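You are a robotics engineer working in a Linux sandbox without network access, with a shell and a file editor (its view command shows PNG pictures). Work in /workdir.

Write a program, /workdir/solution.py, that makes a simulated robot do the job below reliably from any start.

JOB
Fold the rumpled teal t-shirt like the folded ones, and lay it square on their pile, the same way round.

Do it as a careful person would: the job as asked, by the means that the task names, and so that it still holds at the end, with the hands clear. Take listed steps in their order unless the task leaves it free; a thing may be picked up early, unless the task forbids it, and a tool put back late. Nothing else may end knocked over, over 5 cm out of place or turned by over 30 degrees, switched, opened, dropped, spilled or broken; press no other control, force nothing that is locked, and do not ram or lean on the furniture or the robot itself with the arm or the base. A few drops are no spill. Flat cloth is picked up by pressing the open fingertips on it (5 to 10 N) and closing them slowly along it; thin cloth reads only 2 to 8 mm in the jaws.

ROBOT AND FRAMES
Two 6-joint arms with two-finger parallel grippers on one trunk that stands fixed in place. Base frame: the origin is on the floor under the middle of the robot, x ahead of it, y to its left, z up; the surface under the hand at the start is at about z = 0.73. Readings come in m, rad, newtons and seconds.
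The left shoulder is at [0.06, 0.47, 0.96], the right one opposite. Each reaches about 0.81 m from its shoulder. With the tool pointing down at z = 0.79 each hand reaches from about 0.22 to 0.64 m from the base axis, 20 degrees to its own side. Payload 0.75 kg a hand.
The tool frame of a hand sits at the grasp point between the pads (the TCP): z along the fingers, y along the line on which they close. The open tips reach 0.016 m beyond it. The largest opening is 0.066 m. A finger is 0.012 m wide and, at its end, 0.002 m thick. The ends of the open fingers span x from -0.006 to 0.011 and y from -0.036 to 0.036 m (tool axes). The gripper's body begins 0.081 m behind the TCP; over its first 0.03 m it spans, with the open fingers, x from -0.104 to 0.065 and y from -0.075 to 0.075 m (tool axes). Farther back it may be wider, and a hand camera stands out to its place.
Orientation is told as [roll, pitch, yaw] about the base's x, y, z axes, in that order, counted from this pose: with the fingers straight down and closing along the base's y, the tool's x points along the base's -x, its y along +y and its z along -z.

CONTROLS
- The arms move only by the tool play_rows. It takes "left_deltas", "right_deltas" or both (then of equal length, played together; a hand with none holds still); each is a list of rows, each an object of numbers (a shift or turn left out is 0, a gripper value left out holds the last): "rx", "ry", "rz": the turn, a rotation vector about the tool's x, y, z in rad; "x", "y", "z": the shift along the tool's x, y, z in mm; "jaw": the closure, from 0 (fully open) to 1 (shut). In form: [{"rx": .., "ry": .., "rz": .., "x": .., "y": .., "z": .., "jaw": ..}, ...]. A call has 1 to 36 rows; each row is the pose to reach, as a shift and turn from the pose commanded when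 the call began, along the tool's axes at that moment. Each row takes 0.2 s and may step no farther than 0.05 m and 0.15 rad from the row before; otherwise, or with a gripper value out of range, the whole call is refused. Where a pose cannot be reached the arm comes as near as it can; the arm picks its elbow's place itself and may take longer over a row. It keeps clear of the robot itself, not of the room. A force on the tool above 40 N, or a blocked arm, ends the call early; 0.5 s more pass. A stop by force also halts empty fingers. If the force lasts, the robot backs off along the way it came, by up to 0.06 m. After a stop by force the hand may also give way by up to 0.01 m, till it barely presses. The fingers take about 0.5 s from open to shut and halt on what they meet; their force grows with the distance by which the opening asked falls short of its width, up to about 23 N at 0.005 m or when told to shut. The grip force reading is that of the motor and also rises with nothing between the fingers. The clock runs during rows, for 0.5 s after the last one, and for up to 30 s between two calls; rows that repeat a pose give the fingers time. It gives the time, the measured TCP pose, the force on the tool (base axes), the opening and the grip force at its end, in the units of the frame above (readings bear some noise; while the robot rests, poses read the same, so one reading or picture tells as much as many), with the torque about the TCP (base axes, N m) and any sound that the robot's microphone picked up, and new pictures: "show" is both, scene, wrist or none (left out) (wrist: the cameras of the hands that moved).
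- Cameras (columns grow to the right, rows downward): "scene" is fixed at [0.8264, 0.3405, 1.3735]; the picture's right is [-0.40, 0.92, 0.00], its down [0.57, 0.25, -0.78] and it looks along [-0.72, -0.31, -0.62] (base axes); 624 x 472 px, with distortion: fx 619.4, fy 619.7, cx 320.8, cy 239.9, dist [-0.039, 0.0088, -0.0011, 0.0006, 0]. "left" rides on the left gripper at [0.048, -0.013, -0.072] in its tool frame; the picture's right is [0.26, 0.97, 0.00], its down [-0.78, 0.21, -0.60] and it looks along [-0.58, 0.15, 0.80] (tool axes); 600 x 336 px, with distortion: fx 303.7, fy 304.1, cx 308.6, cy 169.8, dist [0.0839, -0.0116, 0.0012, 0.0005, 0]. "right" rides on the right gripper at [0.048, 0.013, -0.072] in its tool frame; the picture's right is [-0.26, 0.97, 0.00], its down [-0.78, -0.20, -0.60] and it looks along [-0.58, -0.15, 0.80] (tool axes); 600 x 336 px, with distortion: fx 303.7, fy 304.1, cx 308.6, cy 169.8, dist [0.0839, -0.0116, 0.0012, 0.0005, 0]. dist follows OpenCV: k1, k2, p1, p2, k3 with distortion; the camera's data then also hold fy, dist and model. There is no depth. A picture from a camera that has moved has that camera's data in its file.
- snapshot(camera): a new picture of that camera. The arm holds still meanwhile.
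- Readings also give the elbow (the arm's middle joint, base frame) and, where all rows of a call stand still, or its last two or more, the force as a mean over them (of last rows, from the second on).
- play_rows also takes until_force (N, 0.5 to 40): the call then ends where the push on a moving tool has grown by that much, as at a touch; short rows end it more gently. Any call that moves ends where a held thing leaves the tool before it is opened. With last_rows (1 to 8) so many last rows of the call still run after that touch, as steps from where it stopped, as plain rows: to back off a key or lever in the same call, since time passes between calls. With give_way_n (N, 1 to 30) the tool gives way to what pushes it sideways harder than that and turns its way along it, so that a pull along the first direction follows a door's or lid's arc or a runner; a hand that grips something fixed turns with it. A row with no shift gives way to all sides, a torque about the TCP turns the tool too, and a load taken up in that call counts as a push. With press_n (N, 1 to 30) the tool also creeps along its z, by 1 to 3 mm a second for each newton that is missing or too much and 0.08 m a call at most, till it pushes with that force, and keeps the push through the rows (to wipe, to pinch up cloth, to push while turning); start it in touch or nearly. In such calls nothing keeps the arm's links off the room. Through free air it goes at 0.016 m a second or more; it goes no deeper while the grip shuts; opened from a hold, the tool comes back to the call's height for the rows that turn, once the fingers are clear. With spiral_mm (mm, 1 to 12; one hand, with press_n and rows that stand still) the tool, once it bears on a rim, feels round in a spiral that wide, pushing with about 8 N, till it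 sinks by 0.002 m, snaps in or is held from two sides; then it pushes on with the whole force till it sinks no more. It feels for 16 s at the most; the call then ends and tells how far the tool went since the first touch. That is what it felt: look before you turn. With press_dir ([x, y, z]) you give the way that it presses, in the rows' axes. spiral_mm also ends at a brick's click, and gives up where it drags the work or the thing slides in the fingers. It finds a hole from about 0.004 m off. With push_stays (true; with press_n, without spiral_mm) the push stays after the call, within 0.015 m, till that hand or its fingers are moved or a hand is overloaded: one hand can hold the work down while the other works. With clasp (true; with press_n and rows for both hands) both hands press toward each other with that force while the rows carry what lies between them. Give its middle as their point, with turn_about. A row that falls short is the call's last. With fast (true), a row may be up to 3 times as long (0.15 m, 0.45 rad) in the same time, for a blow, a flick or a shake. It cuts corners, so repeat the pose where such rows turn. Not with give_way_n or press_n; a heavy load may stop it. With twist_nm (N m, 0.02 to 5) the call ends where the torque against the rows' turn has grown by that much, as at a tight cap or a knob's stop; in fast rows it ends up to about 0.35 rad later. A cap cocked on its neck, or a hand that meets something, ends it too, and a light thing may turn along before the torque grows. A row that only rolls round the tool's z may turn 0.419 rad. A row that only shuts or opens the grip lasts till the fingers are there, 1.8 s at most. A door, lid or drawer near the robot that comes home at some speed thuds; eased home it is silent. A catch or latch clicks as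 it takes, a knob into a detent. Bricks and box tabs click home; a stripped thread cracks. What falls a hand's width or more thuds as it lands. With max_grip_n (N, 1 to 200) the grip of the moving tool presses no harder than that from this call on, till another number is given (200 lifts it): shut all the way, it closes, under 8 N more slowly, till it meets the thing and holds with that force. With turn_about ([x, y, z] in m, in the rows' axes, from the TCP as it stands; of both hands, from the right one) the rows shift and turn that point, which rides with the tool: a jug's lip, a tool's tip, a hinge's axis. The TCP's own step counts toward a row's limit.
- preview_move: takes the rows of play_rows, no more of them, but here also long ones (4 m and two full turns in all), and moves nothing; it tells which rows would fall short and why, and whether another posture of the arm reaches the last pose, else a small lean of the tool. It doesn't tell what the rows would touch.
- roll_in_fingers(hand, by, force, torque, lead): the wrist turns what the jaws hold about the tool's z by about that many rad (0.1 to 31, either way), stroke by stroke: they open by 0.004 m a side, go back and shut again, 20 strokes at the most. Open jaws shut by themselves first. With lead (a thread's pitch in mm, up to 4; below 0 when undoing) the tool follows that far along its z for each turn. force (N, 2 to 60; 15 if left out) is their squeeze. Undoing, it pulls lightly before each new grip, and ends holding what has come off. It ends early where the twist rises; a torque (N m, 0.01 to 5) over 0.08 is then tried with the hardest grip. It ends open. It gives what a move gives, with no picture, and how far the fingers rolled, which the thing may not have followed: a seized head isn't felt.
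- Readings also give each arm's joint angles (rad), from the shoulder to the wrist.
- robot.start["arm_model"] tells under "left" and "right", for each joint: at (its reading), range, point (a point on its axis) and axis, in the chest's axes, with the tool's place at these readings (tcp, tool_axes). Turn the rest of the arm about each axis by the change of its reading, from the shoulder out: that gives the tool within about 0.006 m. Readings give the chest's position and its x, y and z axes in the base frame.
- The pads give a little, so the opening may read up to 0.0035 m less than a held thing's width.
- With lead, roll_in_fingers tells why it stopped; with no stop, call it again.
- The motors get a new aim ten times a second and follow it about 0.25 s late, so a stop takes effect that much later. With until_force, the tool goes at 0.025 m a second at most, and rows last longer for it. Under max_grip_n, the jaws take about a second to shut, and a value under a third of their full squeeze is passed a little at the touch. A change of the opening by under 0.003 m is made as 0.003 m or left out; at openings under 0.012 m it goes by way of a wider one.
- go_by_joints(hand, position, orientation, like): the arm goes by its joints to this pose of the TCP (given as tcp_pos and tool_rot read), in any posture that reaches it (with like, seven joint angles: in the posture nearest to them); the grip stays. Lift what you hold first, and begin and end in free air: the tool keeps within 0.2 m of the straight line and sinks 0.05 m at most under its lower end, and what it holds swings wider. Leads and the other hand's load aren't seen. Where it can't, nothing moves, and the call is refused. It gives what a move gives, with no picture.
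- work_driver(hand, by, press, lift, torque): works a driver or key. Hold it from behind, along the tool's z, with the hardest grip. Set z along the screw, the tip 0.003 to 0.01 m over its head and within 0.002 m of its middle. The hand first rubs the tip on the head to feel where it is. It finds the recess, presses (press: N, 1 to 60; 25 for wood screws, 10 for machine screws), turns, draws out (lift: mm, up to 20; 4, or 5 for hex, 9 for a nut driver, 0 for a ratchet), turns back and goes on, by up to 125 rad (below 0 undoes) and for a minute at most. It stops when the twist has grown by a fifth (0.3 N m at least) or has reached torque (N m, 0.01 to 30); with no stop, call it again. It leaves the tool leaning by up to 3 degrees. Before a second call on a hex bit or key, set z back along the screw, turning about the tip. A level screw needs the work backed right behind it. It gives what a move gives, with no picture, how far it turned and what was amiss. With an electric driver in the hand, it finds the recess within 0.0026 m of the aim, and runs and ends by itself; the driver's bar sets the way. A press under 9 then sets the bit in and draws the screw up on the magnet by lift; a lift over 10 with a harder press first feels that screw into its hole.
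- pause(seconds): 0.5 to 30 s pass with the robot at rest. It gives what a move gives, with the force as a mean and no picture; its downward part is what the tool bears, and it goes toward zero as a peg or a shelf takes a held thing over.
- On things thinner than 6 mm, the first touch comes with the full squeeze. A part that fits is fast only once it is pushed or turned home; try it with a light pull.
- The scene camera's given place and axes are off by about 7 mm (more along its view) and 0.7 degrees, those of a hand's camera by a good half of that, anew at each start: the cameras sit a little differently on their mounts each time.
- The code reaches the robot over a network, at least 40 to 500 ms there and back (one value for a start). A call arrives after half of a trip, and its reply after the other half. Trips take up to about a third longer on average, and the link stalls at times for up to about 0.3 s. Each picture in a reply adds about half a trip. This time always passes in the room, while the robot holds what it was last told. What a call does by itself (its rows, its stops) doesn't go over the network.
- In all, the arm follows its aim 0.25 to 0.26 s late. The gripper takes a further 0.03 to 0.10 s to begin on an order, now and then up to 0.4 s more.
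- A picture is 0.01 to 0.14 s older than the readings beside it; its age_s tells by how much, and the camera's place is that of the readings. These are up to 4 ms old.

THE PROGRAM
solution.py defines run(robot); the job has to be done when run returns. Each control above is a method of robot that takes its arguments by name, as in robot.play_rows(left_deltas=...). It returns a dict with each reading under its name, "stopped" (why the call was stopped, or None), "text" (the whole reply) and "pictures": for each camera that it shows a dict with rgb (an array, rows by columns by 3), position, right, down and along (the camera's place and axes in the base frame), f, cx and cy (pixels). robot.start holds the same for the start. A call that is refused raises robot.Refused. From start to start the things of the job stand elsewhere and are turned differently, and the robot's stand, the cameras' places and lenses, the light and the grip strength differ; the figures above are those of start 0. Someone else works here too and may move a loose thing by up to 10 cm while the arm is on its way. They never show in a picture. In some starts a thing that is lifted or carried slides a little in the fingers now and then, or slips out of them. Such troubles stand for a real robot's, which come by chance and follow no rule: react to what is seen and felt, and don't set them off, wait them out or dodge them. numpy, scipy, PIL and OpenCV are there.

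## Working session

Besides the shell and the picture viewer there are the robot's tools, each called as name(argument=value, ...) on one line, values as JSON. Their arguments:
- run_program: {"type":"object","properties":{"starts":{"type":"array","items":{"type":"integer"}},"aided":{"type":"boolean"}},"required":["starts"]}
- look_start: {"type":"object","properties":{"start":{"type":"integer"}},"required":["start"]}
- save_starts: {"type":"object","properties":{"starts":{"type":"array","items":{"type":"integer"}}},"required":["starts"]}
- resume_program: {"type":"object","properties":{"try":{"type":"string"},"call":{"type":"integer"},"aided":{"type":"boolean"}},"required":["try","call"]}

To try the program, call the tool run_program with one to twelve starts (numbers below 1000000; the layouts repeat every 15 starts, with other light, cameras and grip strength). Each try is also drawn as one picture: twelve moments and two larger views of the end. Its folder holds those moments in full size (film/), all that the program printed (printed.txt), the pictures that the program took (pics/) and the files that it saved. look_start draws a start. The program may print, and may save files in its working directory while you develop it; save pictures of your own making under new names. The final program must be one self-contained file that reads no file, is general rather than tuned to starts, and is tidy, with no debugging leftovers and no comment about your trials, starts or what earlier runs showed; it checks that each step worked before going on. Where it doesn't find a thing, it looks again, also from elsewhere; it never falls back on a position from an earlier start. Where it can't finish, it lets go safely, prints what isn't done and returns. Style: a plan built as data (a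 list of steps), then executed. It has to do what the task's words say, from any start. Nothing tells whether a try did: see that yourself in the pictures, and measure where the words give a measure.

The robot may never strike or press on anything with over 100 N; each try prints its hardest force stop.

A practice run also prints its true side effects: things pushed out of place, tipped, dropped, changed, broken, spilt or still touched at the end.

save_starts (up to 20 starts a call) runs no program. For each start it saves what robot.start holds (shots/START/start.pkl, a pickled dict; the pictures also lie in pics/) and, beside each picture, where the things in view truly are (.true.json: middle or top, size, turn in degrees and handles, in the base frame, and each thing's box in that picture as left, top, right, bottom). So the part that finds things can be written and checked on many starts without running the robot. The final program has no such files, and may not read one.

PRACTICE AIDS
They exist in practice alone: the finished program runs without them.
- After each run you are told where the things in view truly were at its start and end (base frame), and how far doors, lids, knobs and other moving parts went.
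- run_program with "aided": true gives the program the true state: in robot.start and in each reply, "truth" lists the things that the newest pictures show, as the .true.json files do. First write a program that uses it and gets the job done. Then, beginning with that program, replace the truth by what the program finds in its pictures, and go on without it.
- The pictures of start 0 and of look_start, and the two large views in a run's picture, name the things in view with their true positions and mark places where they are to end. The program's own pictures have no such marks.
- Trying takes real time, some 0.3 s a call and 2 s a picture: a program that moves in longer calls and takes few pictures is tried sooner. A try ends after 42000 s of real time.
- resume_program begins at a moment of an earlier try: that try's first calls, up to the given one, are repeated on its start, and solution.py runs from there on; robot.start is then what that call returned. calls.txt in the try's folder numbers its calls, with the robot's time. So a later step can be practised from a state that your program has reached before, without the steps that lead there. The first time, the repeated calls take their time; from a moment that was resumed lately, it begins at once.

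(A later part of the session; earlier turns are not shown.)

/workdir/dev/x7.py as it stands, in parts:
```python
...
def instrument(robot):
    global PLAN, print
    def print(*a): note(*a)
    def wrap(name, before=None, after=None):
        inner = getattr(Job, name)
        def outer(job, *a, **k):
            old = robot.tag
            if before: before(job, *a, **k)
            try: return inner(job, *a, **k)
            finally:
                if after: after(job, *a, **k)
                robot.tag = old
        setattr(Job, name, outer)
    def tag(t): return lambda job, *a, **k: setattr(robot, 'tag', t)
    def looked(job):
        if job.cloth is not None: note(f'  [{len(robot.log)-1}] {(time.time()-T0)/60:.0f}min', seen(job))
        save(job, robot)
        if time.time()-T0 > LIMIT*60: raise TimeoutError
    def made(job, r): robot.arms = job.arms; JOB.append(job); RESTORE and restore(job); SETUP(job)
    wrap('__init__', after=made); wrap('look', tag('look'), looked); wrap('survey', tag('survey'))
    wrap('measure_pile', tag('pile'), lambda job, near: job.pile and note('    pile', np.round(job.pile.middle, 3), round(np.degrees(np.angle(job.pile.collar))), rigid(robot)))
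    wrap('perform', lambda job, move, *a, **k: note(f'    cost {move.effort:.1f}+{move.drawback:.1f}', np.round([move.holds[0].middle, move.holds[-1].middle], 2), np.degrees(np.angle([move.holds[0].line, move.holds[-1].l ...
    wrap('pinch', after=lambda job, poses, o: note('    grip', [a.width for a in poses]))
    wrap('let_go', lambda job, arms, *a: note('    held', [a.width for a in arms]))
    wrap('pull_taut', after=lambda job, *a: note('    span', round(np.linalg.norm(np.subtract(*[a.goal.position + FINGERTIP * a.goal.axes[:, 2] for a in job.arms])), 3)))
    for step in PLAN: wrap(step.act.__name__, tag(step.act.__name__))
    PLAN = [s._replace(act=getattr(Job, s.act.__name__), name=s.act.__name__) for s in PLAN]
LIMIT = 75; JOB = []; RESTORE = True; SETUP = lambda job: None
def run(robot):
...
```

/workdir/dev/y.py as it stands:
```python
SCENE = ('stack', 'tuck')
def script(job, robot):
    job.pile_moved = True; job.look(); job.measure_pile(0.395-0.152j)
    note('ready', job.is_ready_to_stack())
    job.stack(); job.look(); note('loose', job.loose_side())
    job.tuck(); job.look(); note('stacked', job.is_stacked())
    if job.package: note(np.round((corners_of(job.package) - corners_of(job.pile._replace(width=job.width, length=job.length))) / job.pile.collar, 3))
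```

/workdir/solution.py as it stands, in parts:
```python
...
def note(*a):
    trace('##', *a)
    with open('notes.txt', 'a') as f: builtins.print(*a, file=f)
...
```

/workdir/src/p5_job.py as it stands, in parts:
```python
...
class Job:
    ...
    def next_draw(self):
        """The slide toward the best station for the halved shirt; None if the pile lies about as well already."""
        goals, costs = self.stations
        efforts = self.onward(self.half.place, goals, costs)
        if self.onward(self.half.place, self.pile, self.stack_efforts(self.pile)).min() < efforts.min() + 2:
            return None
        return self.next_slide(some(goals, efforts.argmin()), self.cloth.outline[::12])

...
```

```bash
cd /workdir; sed -i 's/self.cloth.outline\[::12\]/self.cloth.outline[::8]/' src/p5_job.py; python - <<'EOF'
s=open('dev/x7.py').read()
s=s.replace("    wrap('pinch',","    wrap('slide', lambda job, points, end: note(f'    [{len(robot.log)}] slide', np.round((points[0]-job.pile.middle)/job.pile.collar, 3), np.round((points[1]-points[0])/job.pile.collar, 3), '->', np.round(end.middle, 3), round(np.degrees(np.angle(end.collar)))))\n    wrap('pinch',")
s=s.replace("LIMIT = 75","LIMIT = 115")
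open('dev/x7.py','w').write(s)
EOF
echo "def vary(): pass" > dev/y.py; bash dev/mk.sh x7.py y.py; python -c "exec(open('solution.py').read())"
```

```text
(no output)
```

run_program(starts=[105,107,109,110,113,115], aided=true)

```text
start 105: the program ran to its end; ended at 444 s after 128 calls; force stops 0; side effects: pile board was pushed out of place; picture: runs/030_start105/film.png
truly, at the start (base frame, m): small teal t-shirt middle [0.417, 0.136, 0.762], its own corners (two of the hem, then the upper outer ends) [[0.346, 0.1, 0.731], [0.409, 0.137, 0.731], [0.502, 0.066, 0.731], [0.335, 0.184, 0.731]], the middle of its top edge [0.503, 0.15, 0.735], 20% lying open
truly, at the end (base frame, m): small teal t-shirt middle [0.572, -0.132, 0.777], its own corners (two of the hem, then the upper outer ends) [[0.431, -0.072, 0.74], [0.616, -0.019, 0.777], [0.641, -0.132, 0.787], [0.402, -0.185, 0.716]], the middle of its top edge [0.567, -0.033, 0.803], 39% lying open; linen board middle [0.512, -0.149, 0.734], turned 18.0 degrees; folded orange t-shirt middle [0.564, -0.135, 0.769], turned 17.0 degrees; folded yellow t-shirt middle [0.555, -0.131, 0.748], turned 15.0 degrees
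truly, parts that move: coffee mill drawer slides from 0 (shut) to 70 (open) mm: -0 at the start, -0 to -0 on the way, -0 at the end
shake_out lay_flat halve draw_pile stack TIME

start 107: the program ran to its end; ended at 682 s after 205 calls; force stops 1, the hardest at 44 N; side effects: pile board was pushed out of place; picture: runs/030_start107/film.png
truly, at the start (base frame, m): small teal t-shirt middle [0.329, -0.015, 0.762], its own corners (two of the hem, then the upper outer ends) [[0.251, -0.007, 0.731], [0.323, -0.011, 0.731], [0.362, -0.121, 0.731], [0.288, 0.07, 0.731]], the middle of its top edge [0.408, -0.051, 0.735], 21% lying open; folded orange t-shirt middle [0.37, -0.51, 0.769], turned -89.0 degrees; folded yellow t-shirt middle [0.38, -0.505, 0.748], turned -91.0 degrees; linen board middle [0.375, -0.505, 0.734], turned -90.0 degrees
truly, at the end (base frame, m): small teal t-shirt middle [0.459, 0.088, 0.738], its own corners (two of the hem, then the upper outer ends) [[0.615, 0.008, 0.732], [0.327, 0.014, 0.731], [0.307, 0.094, 0.737], [0.635, 0.094, 0.741]], the middle of its top edge [0.458, -0.027, 0.734], 50% lying open
shake_out lay_flat halve draw_pile draw_pile TIME

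start 109: the program ran to its end; ended at 379 s after 104 calls; force stops 0; side effects: pile board was pushed out of place; picture: runs/030_start109/film.png
truly, at the start (base frame, m): small teal t-shirt middle [0.448, -0.013, 0.762], its own corners (two of the hem, then the upper outer ends) [[0.386, -0.063, 0.731], [0.441, -0.014, 0.731], [0.546, -0.064, 0.731], [0.359, 0.017, 0.731]], the middle of its top edge [0.529, 0.017, 0.735], 21% lying open
truly, at the end (base frame, m): small teal t-shirt middle [0.456, -0.174, 0.781], its own corners (two of the hem, then the upper outer ends) [[0.559, -0.114, 0.741], [0.529, -0.246, 0.781], [0.461, -0.176, 0.786], [0.543, -0.001, 0.731]], the middle of its top edge [0.556, -0.238, 0.781], 40% lying open; folded orange t-shirt middle [0.477, -0.192, 0.769], turned -114.0 degrees; folded yellow t-shirt middle [0.491, -0.19, 0.748], turned -117.0 degrees; linen board middle [0.491, -0.15, 0.734], turned -121.0 degrees
truly, parts that move: coffee mill drawer slides from 0 (shut) to 70 (open) mm: -0 at the start, -0 to -0 on the way, -0 at the end; pepper mill crank turns from 0 (shut) to 360 (open) degrees: 0 at the start, 0 to 0 on the way, 0 at the end
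shake_out lay_flat halve draw_pile stack TIME

start 110: the program ran to its end; ended at 363 s after 108 calls; force stops 0; side effects: pile board was pushed out of place; picture: runs/030_start110/film.png
truly, at the start (base frame, m): small teal t-shirt middle [0.391, 0.019, 0.762], its own corners (two of the hem, then the upper outer ends) [[0.316, -0.006, 0.731], [0.384, 0.02, 0.731], [0.465, -0.064, 0.731], [0.319, 0.079, 0.731]], the middle of its top edge [0.478, 0.018, 0.735], 21% lying open; folded orange t-shirt middle [0.378, -0.513, 0.769], turned -88.0 degrees; folded yellow t-shirt middle [0.388, -0.508, 0.748], turned -91.0 degrees; linen board middle [0.383, -0.508, 0.734], turned -89.0 degrees
truly, at the end (base frame, m): small teal t-shirt middle [0.409, -0.21, 0.792], its own corners (two of the hem, then the upper outer ends) [[0.479, -0.251, 0.781], [0.454, -0.284, 0.781], [0.421, -0.201, 0.78], [0.436, -0.216, 0.787]], the middle of its top edge [0.497, -0.284, 0.781], 29% lying open
shake_out lay_flat halve draw_pile stack tuck TIME

start 113: the program ran to its end; ended at 410 s after 116 calls; force stops 0; side effects: pile board was pushed out of place; picture: runs/030_start113/film.png
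truly, at the start (base frame, m): small teal t-shirt middle [0.351, 0.192, 0.762], its own corners (two of the hem, then the upper outer ends) [[0.275, 0.168, 0.731], [0.343, 0.194, 0.731], [0.422, 0.108, 0.731], [0.279, 0.253, 0.731]], the middle of its top edge [0.437, 0.19, 0.735], 21% lying open; folded orange t-shirt middle [0.37, -0.31, 0.769], turned -89.0 degrees; folded yellow t-shirt middle [0.38, -0.305, 0.748], turned -91.0 degrees; linen board middle [0.375, -0.305, 0.734], turned -90.0 degrees
truly, at the end (base frame, m): small teal t-shirt middle [0.399, -0.16, 0.781], its own corners (two of the hem, then the upper outer ends) [[0.499, -0.087, 0.74], [0.469, -0.236, 0.786], [0.423, -0.153, 0.78], [0.475, 0.011, 0.736]], the middle of its top edge [0.497, -0.227, 0.781], 40% lying open; folded orange t-shirt middle [0.422, -0.167, 0.769], turned -112.0 degrees
shake_out lay_flat halve draw_pile stack TIME

start 115: the program ran to its end; ended at 366 s after 102 calls; force stops 0; side effects: none; picture: runs/030_start115/film.png
truly, at the start (base frame, m): small teal t-shirt middle [0.431, 0.09, 0.762], its own corners (two of the hem, then the upper outer ends) [[0.356, 0.118, 0.731], [0.426, 0.096, 0.731], [0.436, -0.02, 0.731], [0.412, 0.183, 0.731]], the middle of its top edge [0.498, 0.036, 0.735], 21% lying open; folded orange t-shirt middle [0.479, -0.411, 0.769], turned -93.0 degrees; folded yellow t-shirt middle [0.489, -0.411, 0.748], turned -95.0 degrees; linen board middle [0.484, -0.407, 0.734], turned -94.0 degrees
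truly, at the end (base frame, m): small teal t-shirt middle [0.461, -0.402, 0.793], its own corners (two of the hem, then the upper outer ends) [[0.528, -0.38, 0.788], [0.552, -0.431, 0.781], [0.474, -0.4, 0.786], [0.489, -0.382, 0.787]], the middle of its top edge [0.575, -0.399, 0.781], 29% lying open; folded orange t-shirt middle [0.481, -0.401, 0.769], turned -89.0 degrees
shake_out lay_flat halve draw_pile stack tuck return_pile TIME
```

```bash
cd /workdir; for s in 115 110 113; do echo == $s; cut -c1-210 runs/030_start$s/notes.txt; done
```

```text
== 115
  [3] 1min A 0.028
shake_out
    cost 0.3+0.1 [0.42+0.09j 0.31+0.j  ] [100.  90.]
    grip [0.0035, 0.0046]
    span 0.44
    held [0.0031, 0.0044]
  [14] 32min A 0.090 hem
lay_flat
    cost 1.2+0.2 [0.54+0.01j 0.31-0.02j] [80. 90.]
    grip [0.0023, 0.0028]
    held [0.0023, 0.0023]
  [23] 47min A 0.133 hem flat L 0.436 hw 0.147 0.162 bow 0.001 emb 0.000 over -0.001
halve
    cost 0.8+5.4 [0.49-0.02j 0.43+0.22j] [88. 18.]
    grip [0.0053, 0.005]
    held [0.003, 0.0042]
  [32] 73min A 0.071 hem half L 0.229 hw 0.158 0.165 bow 0.001 emb 0.002 over -0.002
draw_pile
    pile (0.476-0.413j) -3 b[0.484, -0.407]-94 o[0.479, -0.411]-93
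    [36] slide (-0.067+0.098j) (-0.084+0.145j) -> (0.4-0.272j) -5
    pile (0.402-0.284j) -6 b[0.409, -0.276]-99 o[0.404, -0.283]-96
    [44] slide (-0.1+0.099j) (0.052+0.16j) -> (0.418-0.164j) -29
    pile (0.399-0.162j) -30 b[0.409, -0.155]-127 o[0.398, -0.163]-120
  [56] 81min A 0.070 half L 0.228 hw 0.166 0.159 bow 0.002 emb 0.010 over -0.002
stack
    cost 3.2+0.3 [0.37+0.11j 0.34-0.24j] [108. 150.]
    grip [0.0065, 0.0062]
    held [0.0046, 0.0058]
  [66] 94min A 0.048 pkg 0.213x0.256 out 0.009 off (-0.012+0.012j) 1.61
tuck
    cost 0.3+0.0 [0.41-0.1j  0.42-0.09j] [150. 150.]
    grip [0.0043, 0.0046]
    held [0.0038, 0.0044]
  [78] 109min A 0.040 pkg 0.194x0.217 out 0.006 off (-0.006-0.001j) 0.04
return_pile
    pile (0.401-0.161j) -30 b[0.409, -0.155]-127 o[0.398, -0.163]-120
    [82] slide (-0.1+0.1j) (0.006-0.168j) -> (0.377-0.276j) -7
    pile (0.384-0.268j) 0 b[0.392, -0.253]-100 o[0.386, -0.268]-90
    [92] slide (-0.067+0.1j) (0.094-0.139j) -> (0.473-0.401j) 0
    pile (0.476-0.4j) 1 b[0.487, -0.386]-100 o[0.481, -0.401]-89
  [102] 122min A 0.038 pkg 0.190x0.209 out 0.004 off (-0.008-0.002j) 0.04
TIME
{'centre': [0.461, -0.402, 0.793], 'corners': [[0.358, -0.316, 0.801], [0.372, -0.491, 0.811], [0.576, -0.493, 0.798], [0.562, -0.307, 0.786]], 'top_z': 0.822, 'neck': [0.575, -0.399, 0.781]} b[0.487, -0.386]-1
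== 110
  [3] 1min A 0.028
shake_out
    cost 0.5+0.2 [0.4 +0.02j 0.31-0.1j ] [138.  98.]
    grip [0.0036, 0.0047]
    span 0.44
    held [0.0034, 0.0046]
  [14] 29min A 0.089 hem
lay_flat
    cost 1.1+0.1 [0.52-0.05j 0.25-0.02j] [89. 90.]
    grip [0.0023, 0.0026]
    held [0.0023, 0.0023]
  [23] 43min A 0.139 hem flat L 0.436 hw 0.159 0.156 bow 0.000 emb 0.006 over -0.001
halve
    cost 0.8+6.7 [0.42-0.02j 0.43+0.18j] [90.  2.]
    grip [0.0057, 0.0035]
    held [0.0023, 0.0032]
  [33] 71min A 0.072 hem half L 0.226 hw 0.162 0.161 bow 0.002 emb 0.002 over -0.001
draw_pile
    pile (0.384-0.512j) 2 b[0.383, -0.508]-89 o[0.378, -0.513]-88
    [37] slide (-0.1+0.099j) (0.006+0.168j) -> (0.35-0.379j) -16
    pile (0.327-0.395j) -27 b[0.326, -0.395]-118 o[0.319, -0.397]-117
    [47] slide (-0.033+0.099j) (-0.014+0.132j) -> (0.363-0.276j) -31
    pile (0.357-0.281j) -33 b[0.36, -0.283]-125 o[0.353, -0.285]-124
    [55] slide (-0.1+0.099j) (0.042+0.047j) -> (0.386-0.27j) -43
    pile (0.387-0.266j) -41 b[0.388, -0.262]-132 o[0.38, -0.27]-130
    [65] slide (-0.1+0.1j) (-0.005-0.045j) -> (0.374-0.291j) -35
    pile (0.377-0.282j) -27 b[0.381, -0.268]-126 o[0.371, -0.285]-118
    [75] slide (-0.1+0.1j) (0.058+0.12j) -> (0.428-0.214j) -47
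    pile (0.429-0.213j) -43 b[0.437, -0.195]-141 o[0.422, -0.216]-132
  [87] 86min A 0.072 half L 0.225 hw 0.168 0.155 bow 0.002 emb 0.008 over -0.001
stack
    cost 1.2+0.6 [0.34+0.09j 0.36-0.28j] [ 92. 138.]
    grip [0.0059, 0.007]
    held [0.0039, 0.0065]
  [97] 99min A 0.046 pkg 0.233x0.219 out 0.013 off (-0.004-0.003j) 0.04
tuck
    cost 0.4+0.0 [0.46-0.16j 0.47-0.15j] [138. 138.]
    grip [0.0081, 0.0081]
    held [0.0043, 0.0051]
  [108] 121min A 0.040 pkg 0.191x0.221 out 0.005 off (-0.001-0.004j) 0.06
TIME
{'centre': [0.409, -0.21, 0.792], 'corners': [[0.281, -0.231, 0.789], [0.436, -0.346, 0.799], [0.552, -0.206, 0.792], [0.389, -0.076, 0.797]], 'top_z': 0.813, 'neck': [0.497, -0.284, 0.781]} b[0.437, -0.195]-14
== 113
  [3] 1min A 0.027
shake_out
    cost 2.7+0.4 [0.35+0.19j 0.31+0.1j ] [137.  82.]
    grip [0.0047, 0.0032]
    span 0.44
    held [0.0043, 0.0036]
  [14] 42min A 0.084 hem
lay_flat
    cost 1.1+0.1 [0.52+0.1j  0.25+0.02j] [76. 90.]
    grip [0.0032, 0.0022]
    held [0.0025, 0.0022]
  [23] 54min A 0.138 hem flat L 0.438 hw 0.145 0.171 bow 0.002 emb -0.003 over -0.001
halve
    cost 0.6+3.6 [0.43+0.02j 0.41+0.22j] [92. 26.]
    grip [0.0072, 0.0043]
    held [0.0029, 0.004]
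  [32] 81min A 0.075 hem half L 0.235 hw 0.164 0.167 bow 0.002 emb 0.002 over -0.003
draw_pile
    pile (0.37-0.309j) 2 b[0.375, -0.305]-90 o[0.37, -0.31]-89
    [36] slide (-0.1+0.098j) (0.115+0.097j) -> (0.424-0.249j) -24
    pile (0.36-0.3j) 2 b[0.365, -0.292]-93 o[0.359, -0.3]-89
    [46] slide (-0.1+0.099j) (0.041+0.126j) -> (0.358-0.208j) -16
    pile (0.363-0.302j) 3 b[0.365, -0.293]-93 o[0.362, -0.302]-88
    [56] slide (-0.1+0.098j) (0.074+0.11j) -> (0.387-0.227j) -18
    pile (0.363-0.303j) 3 b[0.365, -0.293]-93 o[0.363, -0.303]-88
    [66] slide (-0.1+0.098j) (0.074+0.11j) -> (0.387-0.228j) -18
    pile (0.365-0.304j) 2 b[0.365, -0.293]-93 o[0.364, -0.304]-88
    [76] slide (-0.1+0.099j) (0.058+0.12j) -> (0.376-0.22j) -18
    pile (0.367-0.305j) 3 b[0.365, -0.293]-93 o[0.365, -0.305]-88
    [86] slide (-0.1+0.099j) (0.075+0.063j) -> (0.401-0.269j) -14
    pile (0.412-0.266j) -7 b[0.413, -0.254]-104 o[0.41, -0.267]-98
    [94] slide (-0.067+0.099j) (0.041+0.126j) -> (0.434-0.164j) -23
    pile (0.423-0.165j) -22 b[0.429, -0.148]-118 o[0.422, -0.167]-112
  [106] 100min A 0.075 half L 0.235 hw 0.164 0.167 bow 0.003 emb 0.002 over -0.004
stack
    cost 3.7+0.3 [0.36+0.11j 0.38-0.25j] [113. 158.]
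    grip [0.0065, 0.0079]
    held [0.0043, 0.0068]
  [116] 124min A 0.049 pkg 0.213x0.273 out 0.007 off (-0.018+0.021j) 1.65
TIME
{'centre': [0.399, -0.16, 0.781], 'corners': [[0.275, -0.226, 0.799], [0.469, -0.304, 0.806], [0.477, 0.023, 0.737], [0.349, -0.006, 0.759]], 'top_z': 0.809, 'neck': [0.497, -0.227, 0.781]} b[0.429, -0.148]-118
```

```bash
cd /workdir; for s in 105 107 109; do echo == $s; cut -c1-170 runs/030_start$s/notes.txt; done
```

```text
== 105
  [3] 1min A 0.027
shake_out
    cost 2.9+4.7 [0.41+0.13j 0.33+0.14j] [146.  82.]
    grip [0.0065, 0.0038]
    span 0.365
    held [0.0036, 0.0034]
  [14] 35min A 0.086 hem
lay_flat
    cost 5.3+0.4 [0.57+0.14j 0.31+0.16j] [90. 66.]
    grip [0.0022, 0.0025]
    held [0.002, 0.0023]
  [23] 48min A 0.134 hem flat L 0.415 hw 0.167 0.151 bow 0.003 emb 0.002 over -0.002
halve
    cost 0.3+13.8 [0.47+0.06j 0.33+0.22j] [63. 90.]
    grip [0.0068, 0.0043]
    held [0.0032, 0.0036]
  [42] 78min A 0.080 part hem half L 0.224 hw 0.183 0.154 bow 0.002 emb 0.015 over -0.002
draw_pile
    pile (0.765-0.24j) 50 b[0.772, -0.23]-42 o[0.772, -0.237]-40
    [48] slide (-0+0.098j) (-0.071+0.091j) -> (0.668-0.221j) 61
    pile (0.768-0.242j) 49 b[0.771, -0.23]-41 o[0.775, -0.239]-42
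    [56] slide (-0+0.098j) (-0.093+0.119j) -> (0.638-0.216j) 62
    pile (0.746-0.246j) 54 b[0.74, -0.228]-38 o[0.753, -0.243]-38
    [64] slide (0.033+0.097j) (-0.016+0.15j) -> (0.635-0.164j) 63
    pile (0.726-0.233j) 52 b[0.716, -0.212]-37 o[0.733, -0.229]-38
    [72] slide (0.033+0.098j) (-0.041+0.163j) -> (0.598-0.153j) 65
    pile (0.613-0.172j) 61 b[0.596, -0.152]-26 o[0.619, -0.167]-30
    [80] slide (-0.1+0.098j) (0.006-0.168j) -> (0.728-0.193j) 85
    pile (0.732-0.187j) 90 b[0.697, -0.181]-5 o[0.736, -0.184]-1
    [88] slide (0.1+0.098j) (0.029+0.165j) -> (0.596-0.131j) 103
    pile (0.631-0.123j) 106 b[0.59, -0.132]16 o[0.634, -0.121]16
    [96] slide (0.033+0.098j) (0.003+0.098j) -> (0.544-0.138j) 111
    pile (0.56-0.136j) 108 b[0.512, -0.149]18 o[0.564, -0.135]17
  [116] 99min A 0.080 half L 0.224 hw 0.175 0.161 bow 0.002 emb 0.008 over -0.001
stack
    cost 17.9+3.4 [0.41+0.12j 0.66-0.11j] [  2. 108.]
    grip [0.0061, 0.0061]
    held [0.0052, 0.0047]
  [128] 121min A 0.051 pkg 0.196x0.298 out 0.006 off (0.004+0.042j) 1.55
TIME
{'centre': [0.572, -0.132, 0.777], 'corners': [[0.435, -0.257, 0.742], [0.718, -0.171, 0.748], [0.625, 0.005, 0.767], [0.421, -0.073, 0.744]], 'top_z': 0.814, 'neck': [0.
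== 107
  [3] 1min A 0.028
shake_out
    cost 0.4+0.1 [0.32-0.02j 0.31-0.1j ] [114.  98.]
    grip [0.0042, 0.0042]
    span 0.44
    held [0.0038, 0.004]
  [14] 34min A 0.082 hem
lay_flat
    cost 1.1+0.1 [0.51-0.03j 0.25-0.02j] [83. 90.]
    grip [0.002, 0.002]
    held [0.0016, 0.0018]
  [23] 47min A 0.140 hem flat L 0.438 hw 0.160 0.160 bow 0.001 emb 0.004 over -0.002
halve
    cost 1.0+6.7 [0.43-0.02j 0.45+0.18j] [88.  2.]
    grip [0.0032, 0.0032]
    held [0.0028, 0.0028]
  [33] 72min A 0.073 hem half L 0.228 hw 0.165 0.162 bow 0.002 emb 0.003 over -0.001
draw_pile
    pile (0.37-0.507j) 2 b[0.375, -0.505]-90 o[0.37, -0.51]-89
    [37] slide (-0.1+0.098j) (-0.063+0.156j) -> (0.287-0.377j) -7
    pile (0.372-0.511j) 4 b[0.375, -0.506]-90 o[0.372, -0.514]-87
    [45] slide (-0.1+0.099j) (-0.018+0.167j) -> (0.315-0.379j) -11
    pile (0.373-0.511j) 4 b[0.375, -0.507]-90 o[0.372, -0.515]-87
    [53] slide (-0.1+0.099j) (-0.018+0.167j) -> (0.317-0.378j) -11
    pile (0.373-0.511j) 4 b[0.375, -0.507]-90 o[0.372, -0.516]-86
    [61] slide (-0.1+0.099j) (-0.063+0.156j) -> (0.287-0.383j) -5
    pile (0.373-0.512j) 5 b[0.375, -0.507]-90 o[0.372, -0.516]-86
    [69] slide (-0.1+0.098j) (-0.018+0.167j) -> (0.315-0.38j) -10
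    pile (0.373-0.512j) 5 b[0.376, -0.507]-89 o[0.373, -0.517]-86
    [77] slide (-0.1+0.1j) (-0.018+0.167j) -> (0.315-0.38j) -10
    pile (0.374-0.513j) 5 b[0.376, -0.508]-89 o[0.373, -0.517]-86
    [85] slide (-0.1+0.098j) (-0.018+0.167j) -> (0.316-0.381j) -10
    pile (0.374-0.513j) 6 b[0.376, -0.508]-89 o[0.373, -0.518]-86
    [93] slide (-0.1+0.099j) (-0.018+0.167j) -> (0.315-0.382j) -10
    pile (0.374-0.514j) 5 b[0.376, -0.508]-89 o[0.373, -0.518]-85
    [101] slide (-0.1+0.099j) (-0.018+0.167j) -> (0.316-0.382j) -10
    pile (0.374-0.515j) 6 b[0.376, -0.508]-89 o[0.374, -0.519]-85
    [109] slide (-0.1+0.099j) (-0.041+0.163j) -> (0.297-0.386j) -6
    pile (0.375-0.515j) 6 b[0.376, -0.508]-89 o[0.374, -0.519]-85
  [119] 95min A 0.073 hem half L 0.228 hw 0.164 0.164 bow 0.002 emb 0.002 over -0.001
draw_pile
    pile (0.373-0.517j) 6 b[0.376, -0.508]-89 o[0.374, -0.519]-85
    [123] slide (-0.1+0.097j) (-0.018+0.167j) -> (0.314-0.386j) -10
    pile (0.375-0.515j) 6 b[0.376, -0.509]-89 o[0.374, -0.519]-85
    [131] slide (-0.1+0.098j) (-0.018+0.167j) -> (0.315-0.384j) -9
    pile (0.375-0.516j) 6 b[0.376, -0.509]-89 o[0.374, -0.52]-85
    [139] slide (-0.1+0.099j) (-0.018+0.167j) -> (0.315-0.385j) -9
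    pile (0.375-0.516j) 6 b[0.376, -0.509]-89 o[0.375, -0.521]-85
    [147] slide (-0.1+0.098j) (-0.018+0.167j) -> (0.315-0.385j) -9
    pile (0.375-0.517j) 7 b[0.376, -0.509]-89 o[0.375, -0.521]-84
    [155] slide (-0.1+0.099j) (-0.018+0.167j) -> (0.313-0.387j) -8
    pile (0.376-0.517j) 7 b[0.376, -0.509]-89 o[0.375, -0.521]-84
    [163] slide (-0.1+0.099j) (-0.041+0.163j) -> (0.297-0.39j) -5
    pile (0.376-0.518j) 7 b[0.376, -0.51]-89 o[0.375, -0.522]-84
    [171] slide (-0.1+0.098j) (-0.018+0.167j) -> (0.313-0.389j) -8
    pile (0.376-0.518j) 7 b[0.376, -0.51]-89 o[0.376, -0.523]-84
    [179] slide (-0.1+0.1j) (-0.041+0.163j) -> (0.297-0.391j) -5
    pile (0.376-0.519j) 8 b[0.376, -0.51]-89 o[0.376, -0.523]-84
    [187] slide (-0.1+0.098j) (0.006+0.168j) -> (0.328-0.391j) -10
    pile (0.317-0.433j) -13 b[0.323, -0.422]-110 o[0.318, -0.435]-105
    [195] slide (-0.067+0.097j) (0.029+0.165j) -> (0.345-0.293j) -30
    pile (0.319-0.434j) -11 b[0.323, -0.426]-110 o[0.319, -0.439]-104
  [205] 115min A 0.073 half L 0.231 hw 0.166 0.161 bow 0.002 emb 0.003 over -0.003
TIME
{'centre': [0.459, 0.088, 0.738], 'corners': [[0.296, 0.171, 0.743], [0.294, 0.02, 0.744], [0.611, -0.001, 0.735], [0.619, 0.182, 0.755]], 'top_z': 0.765, 'neck': [0.458,
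== 109
  [3] 1min A 0.027
shake_out
    cost 1.4+6.9 [0.45-0.02j 0.33-0.02j] [161.  90.]
    grip [0.0051, 0.0039]
    span 0.44
    held [0.0043, 0.0031]
  [14] 39min A 0.090 hem
lay_flat
    cost 2.0+0.2 [0.56+0.01j 0.31+0.j  ] [90. 90.]
    grip [0.0027, 0.0023]
    held [0.0023, 0.002]
  [23] 54min A 0.144 hem flat L 0.438 hw 0.167 0.169 bow 0.001 emb -0.001 over -0.002
halve
    cost 1.7+12.4 [0.49+0.j  0.39+0.2j] [91. 34.]
    grip [0.0055, 0.0055]
    held [0.0043, 0.0027]
  [32] 80min A 0.077 hem half L 0.232 hw 0.164 0.169 bow 0.001 emb 0.000 over -0.002
draw_pile
    pile (0.796-0.357j) 46 b[0.794, -0.349]-46 o[0.793, -0.356]-45
    [36] slide (-0.1+0.098j) (-0.103+0.132j) -> (0.636-0.348j) 43
    pile (0.649-0.353j) 40 b[0.648, -0.346]-52 o[0.648, -0.353]-51
    [44] slide (-0.1+0.098j) (-0.018+0.167j) -> (0.526-0.278j) 25
    pile (0.524-0.299j) 20 b[0.525, -0.288]-75 o[0.525, -0.299]-71
    [52] slide (-0.1+0.098j) (-0.018+0.167j) -> (0.435-0.186j) 4
    pile (0.434-0.213j) -3 b[0.438, -0.203]-98 o[0.434, -0.215]-93
    [60] slide (-0.1+0.099j) (-0.04+0.07j) -> (0.395-0.154j) -6
    pile (0.393-0.164j) -11 b[0.397, -0.153]-106 o[0.392, -0.166]-101
    [70] slide (-0.033+0.099j) (0.116+0j) -> (0.463-0.183j) -30
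    pile (0.389-0.186j) -7 b[0.397, -0.153]-106 o[0.389, -0.187]-97
    [82] slide (-0.1+0.1j) (0.128+0.037j) -> (0.465-0.191j) -29
    pile (0.481-0.182j) -25 b[0.491, -0.15]-121 o[0.479, -0.186]-114
  [94] 99min A 0.076 half L 0.230 hw 0.170 0.162 bow 0.002 emb 0.006 over -0.002
stack
    cost 10.1+35.6 [0.36+0.09j 0.43-0.27j] [122. 156.]
    grip [0.0051, 0.0055]
    held [0.0047, 0.0051]
  [104] 119min A 0.044 pkg 0.231x0.219 out 0.018 off (-0.023+0.001j) 0.12
TIME
{'centre': [0.456, -0.174, 0.781], 'corners': [[0.342, -0.256, 0.797], [0.526, -0.317, 0.799], [0.539, 0.012, 0.739], [0.41, -0.02, 0.759]], 'top_z': 0.819, 'neck': [0.55
```

View /workdir/runs/030_start115/film.png

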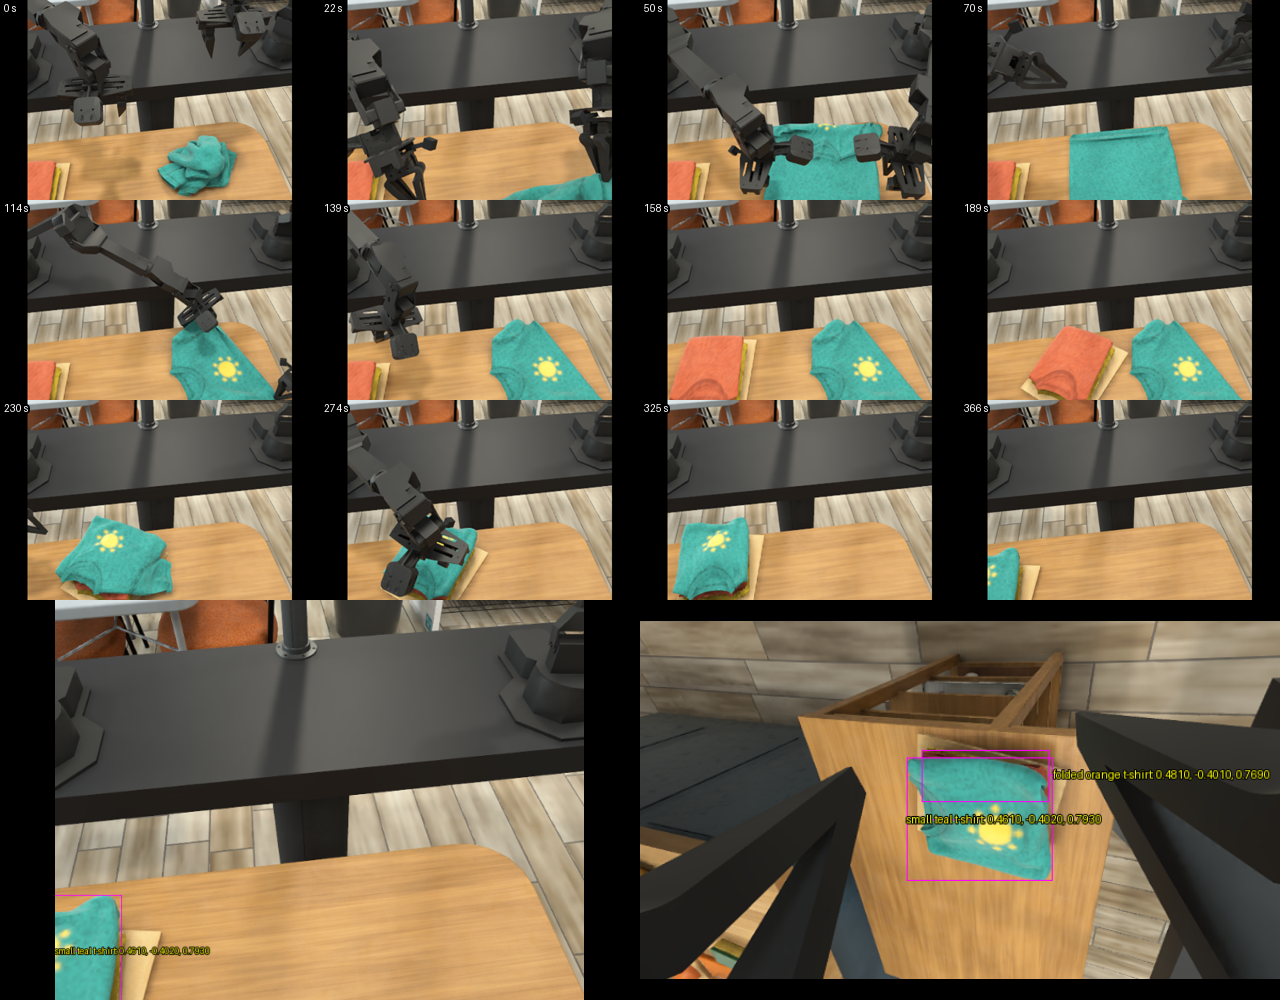

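```bash
cd /workdir; grep '^\[' runs/030_start115/trace.txt | awk '{split($5,a,"="); d=a[2]-p; p=a[2]; split($4,t,"="); printf "%s %s %s dt=%.1f %ds | ", $1,$2,$3,t[2]-q,d; q=t[2]}' | fold -w 200; echo; grep -A9 '\[37\] slide' runs/030_start107/trace.txt | cut -c1-220; grep -A10 '\[46\] slide' runs/030_start113/trace.txt | cut -c1-220
```

```text
[1] look n=11 dt=2.9 16s | [2] look n=6 dt=2.3 12s | [3] look n=5 dt=2.1 12s | [4] shake_out n=13 dt=6.9 33s | [5] shake_out n=4 dt=1.6 10s | [6] shake_out n=5 dt=2.5 203s | [7] shake_out n=14 dt=3.6 
490s | [8] shake_out n=2 dt=1.2 155s | [9] shake_out n=2 dt=3.4 430s | [10] shake_out n=11 dt=3.0 330s | [11] shake_out n=6 dt=2.2 206s | [12] look n=13 dt=3.5 22s | [13] look n=6 dt=2.3 15s | [14] lo
ok n=5 dt=2.1 14s | [15] lay_flat n=22 dt=10.1 56s | [16] lay_flat n=4 dt=1.6 11s | [17] lay_flat n=5 dt=2.7 163s | [18] lay_flat n=13 dt=3.5 253s | [19] lay_flat n=17 dt=4.3 245s | [20] lay_flat n=6 
dt=2.3 76s | [21] look n=24 dt=5.6 30s | [22] look n=6 dt=2.3 12s | [23] look n=5 dt=2.0 11s | [24] halve n=22 dt=24.6 129s | [25] halve n=4 dt=1.7 12s | [26] halve n=5 dt=6.9 600s | [27] halve n=14 d
t=3.9 382s | [28] halve n=9 dt=2.5 267s | [29] halve n=6 dt=2.2 160s | [30] look n=13 dt=3.6 19s | [31] look n=6 dt=2.4 13s | [32] look n=5 dt=2.0 12s | [33] pile n=6 dt=3.1 19s | [34] pile n=14 dt=3.
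8 18s | [35] pile n=27 dt=6.5 34s | [36] draw_pile n=4 dt=2.2 11s | [37] draw_pile n=11 dt=3.0 15s | [38] draw_pile n=2 dt=1.2 7s | [39] draw_pile n=17 dt=4.2 33s | [40] draw_pile n=7 dt=2.2 13s | [41
] pile n=15 dt=3.9 19s | [42] pile n=13 dt=3.6 19s | [43] pile n=13 dt=3.6 19s | [44] draw_pile n=11 dt=3.6 15s | [45] draw_pile n=18 dt=4.4 17s | [46] draw_pile n=11 dt=3.0 14s | [47] draw_pile n=2 d
t=1.2 6s | [48] draw_pile n=17 dt=4.2 36s | [49] draw_pile n=7 dt=2.2 39s | [50] pile n=17 dt=4.3 21s | [51] pile n=4 dt=1.6 8s | [52] pile n=13 dt=3.6 17s | [53] pile n=7 dt=2.3 13s | [54] look n=16 
dt=4.4 22s | [55] look n=6 dt=2.3 13s | [56] look n=5 dt=2.1 10s | [57] stack n=22 dt=6.5 34s | [58] stack n=4 dt=1.6 11s | [59] stack n=5 dt=6.9 274s | [60] stack n=18 dt=4.4 161s | [61] stack n=13 d
t=3.7 156s | [62] stack n=6 dt=2.3 89s | [63] look n=17 dt=4.3 15s | [64] look n=8 dt=2.5 10s | [65] look n=14 dt=3.8 15s | [66] look n=17 dt=4.4 22s | [67] tuck n=12 dt=3.7 19s | [68] tuck n=36 dt=8.
0 33s | [69] tuck n=1 dt=1.0 5s | [70] tuck n=4 dt=1.6 8s | [71] tuck n=5 dt=3.9 212s | [72] tuck n=10 dt=2.8 200s | [73] tuck n=6 dt=2.1 185s | [74] tuck n=6 dt=2.4 169s | [75] look n=36 dt=8.2 28s |
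 [76] look n=10 dt=2.8 13s | [77] look n=14 dt=3.8 15s | [78] look n=17 dt=4.4 17s | [79] pile n=11 dt=3.3 13s | [80] pile n=8 dt=2.6 10s | [81] pile n=25 dt=6.1 25s | [82] return_pile n=12 dt=3.5 12s
 | [83] return_pile n=16 dt=4.0 14s | [84] return_pile n=11 dt=3.0 12s | [85] return_pile n=2 dt=1.2 5s | [86] return_pile n=17 dt=4.4 267s | [87] return_pile n=7 dt=2.2 105s | [88] pile n=16 dt=4.2 2
3s | [89] pile n=4 dt=1.6 9s | [90] pile n=13 dt=3.6 18s | [91] pile n=13 dt=3.6 17s | [92] return_pile n=11 dt=3.4 16s | [93] return_pile n=11 dt=3.1 12s | [94] return_pile n=2 dt=1.2 27s | [95] retu
rn_pile n=16 dt=4.0 125s | [96] return_pile n=7 dt=2.2 41s | [97] pile n=13 dt=3.5 13s | [98] pile n=14 dt=3.9 10s | [99] pile n=27 dt=6.4 16s | [100] look n=12 dt=3.5 8s | [101] look n=9 dt=2.9 6s | 
[102] look n=10 dt=3.0 7s | 
##     [37] slide (-0.1+0.098j) (-0.063+0.156j) -> (0.287-0.377j) -7
[37] draw_pile n=16 t=143.5 real=4380 r:[ 0.31  -0.387  0.905] e=[-0.251 -0.033 -5.671] F=[10.4, 4.6, -4.8] w=0.0
[38] draw_pile n=11 t=146.7 real=4398 r:[ 0.275 -0.408  0.763] e=[3.476 5.001 3.267] F=[2.1, 2.1, 4.1] w=0.0
[39] draw_pile n=2 t=148.0 real=4410 r:[ 0.275 -0.415  0.755] e=[2.518 8.456 6.466] F=[3.0, 9.6, 13.6] w=0.0
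[40] draw_pile n=17 t=152.3 real=4437 r:[ 0.205 -0.263  0.755] e=[ 7.968 -8.644 -4.534] F=[0.5, -18.9, 16.8] w=0.0
[41] draw_pile n=7 t=154.6 real=4449 r:[ 0.244 -0.248  0.897] e=[ 1.59   1.607 -7.291] F=[0.9, 0.5, 3.9] w=0.0
[42] pile n=13 t=158.2 real=4470 r:[ 0.265 -0.267  1.159] e=[  5.269   2.151 -11.917] F=[0.9, 1.6, -5.1] w=0.0656 right
[43] pile n=17 t=162.8 real=4491 r:[ 0.303 -0.567  1.061] e=[ 0.472 -0.964 -6.506] F=[4.9, -7.8, 1.0] w=0.0656 right
[44] pile n=7 t=165.4 real=4505 r:[ 0.469 -0.454  1.039] e=[-0.386 -0.994 -4.231] F=[-12.8, 3.0, -3.1] w=0.0656 right
##     pile (0.372-0.511j) 4 b[0.375, -0.506]-90 o[0.372, -0.514]-87
##     [46] slide (-0.1+0.099j) (0.041+0.126j) -> (0.358-0.208j) -16
[46] draw_pile n=15 t=173.5 real=5064 r:[ 0.28 -0.29  1.2 ] e=[-1.728 -6.442  2.235] F=[-8.8, -0.9, -9.3] w=0.0659
[47] draw_pile n=17 t=177.8 real=5085 l:[ 0.272 -0.157  0.905] e=[1.861 2.275 8.344] F=[-8.5, 15.0, 1.2] w=0.0
[48] draw_pile n=11 t=180.9 real=5101 l:[ 0.263 -0.194  0.763] e=[ 3.445 -0.208 10.619] F=[-7.7, 17.5, 5.2] w=0.0
[49] draw_pile n=2 t=182.1 real=5108 l:[ 0.264 -0.201  0.755] e=[ 2.809 -4.451 18.28 ] F=[-8.8, 17.6, 9.4] w=0.0
[50] draw_pile n=14 t=185.8 real=5133 l:[ 0.299 -0.073  0.755] e=[-12.598 -29.403   2.145] F=[0.0, -22.4, 9.3] w=0.0
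[51] draw_pile n=7 t=188.0 real=5156 l:[ 0.292 -0.058  0.896] e=[  0.082  -1.419 -23.325] F=[1.7, -1.9, 3.5] w=0.0
[52] pile n=20 t=193.1 real=5181 l:[0.28 0.29 1.2 ] e=[ 7.017 -0.988 -7.841] F=[0.8, -1.6, -5.9] w=0.0
[53] pile n=6 t=195.1 real=5192 r:[ 0.278 -0.28   1.171] e=[ 0.613 -5.542  1.861] F=[7.3, 0.6, 6.5] w=0.0659 right
[54] pile n=11 t=198.4 real=5210 r:[ 0.539 -0.319  1.006] e=[-4.785 -0.716  3.537] F=[-16.3, 0.2, -4.2] w=0.0659 right
[55] pile n=8 t=201.2 real=5224 r:[ 0.457 -0.163  1.155] e=[  5.671  -1.824 -12.193] F=[-2.1, -0.5, -7.8] w=0.0659 right
```

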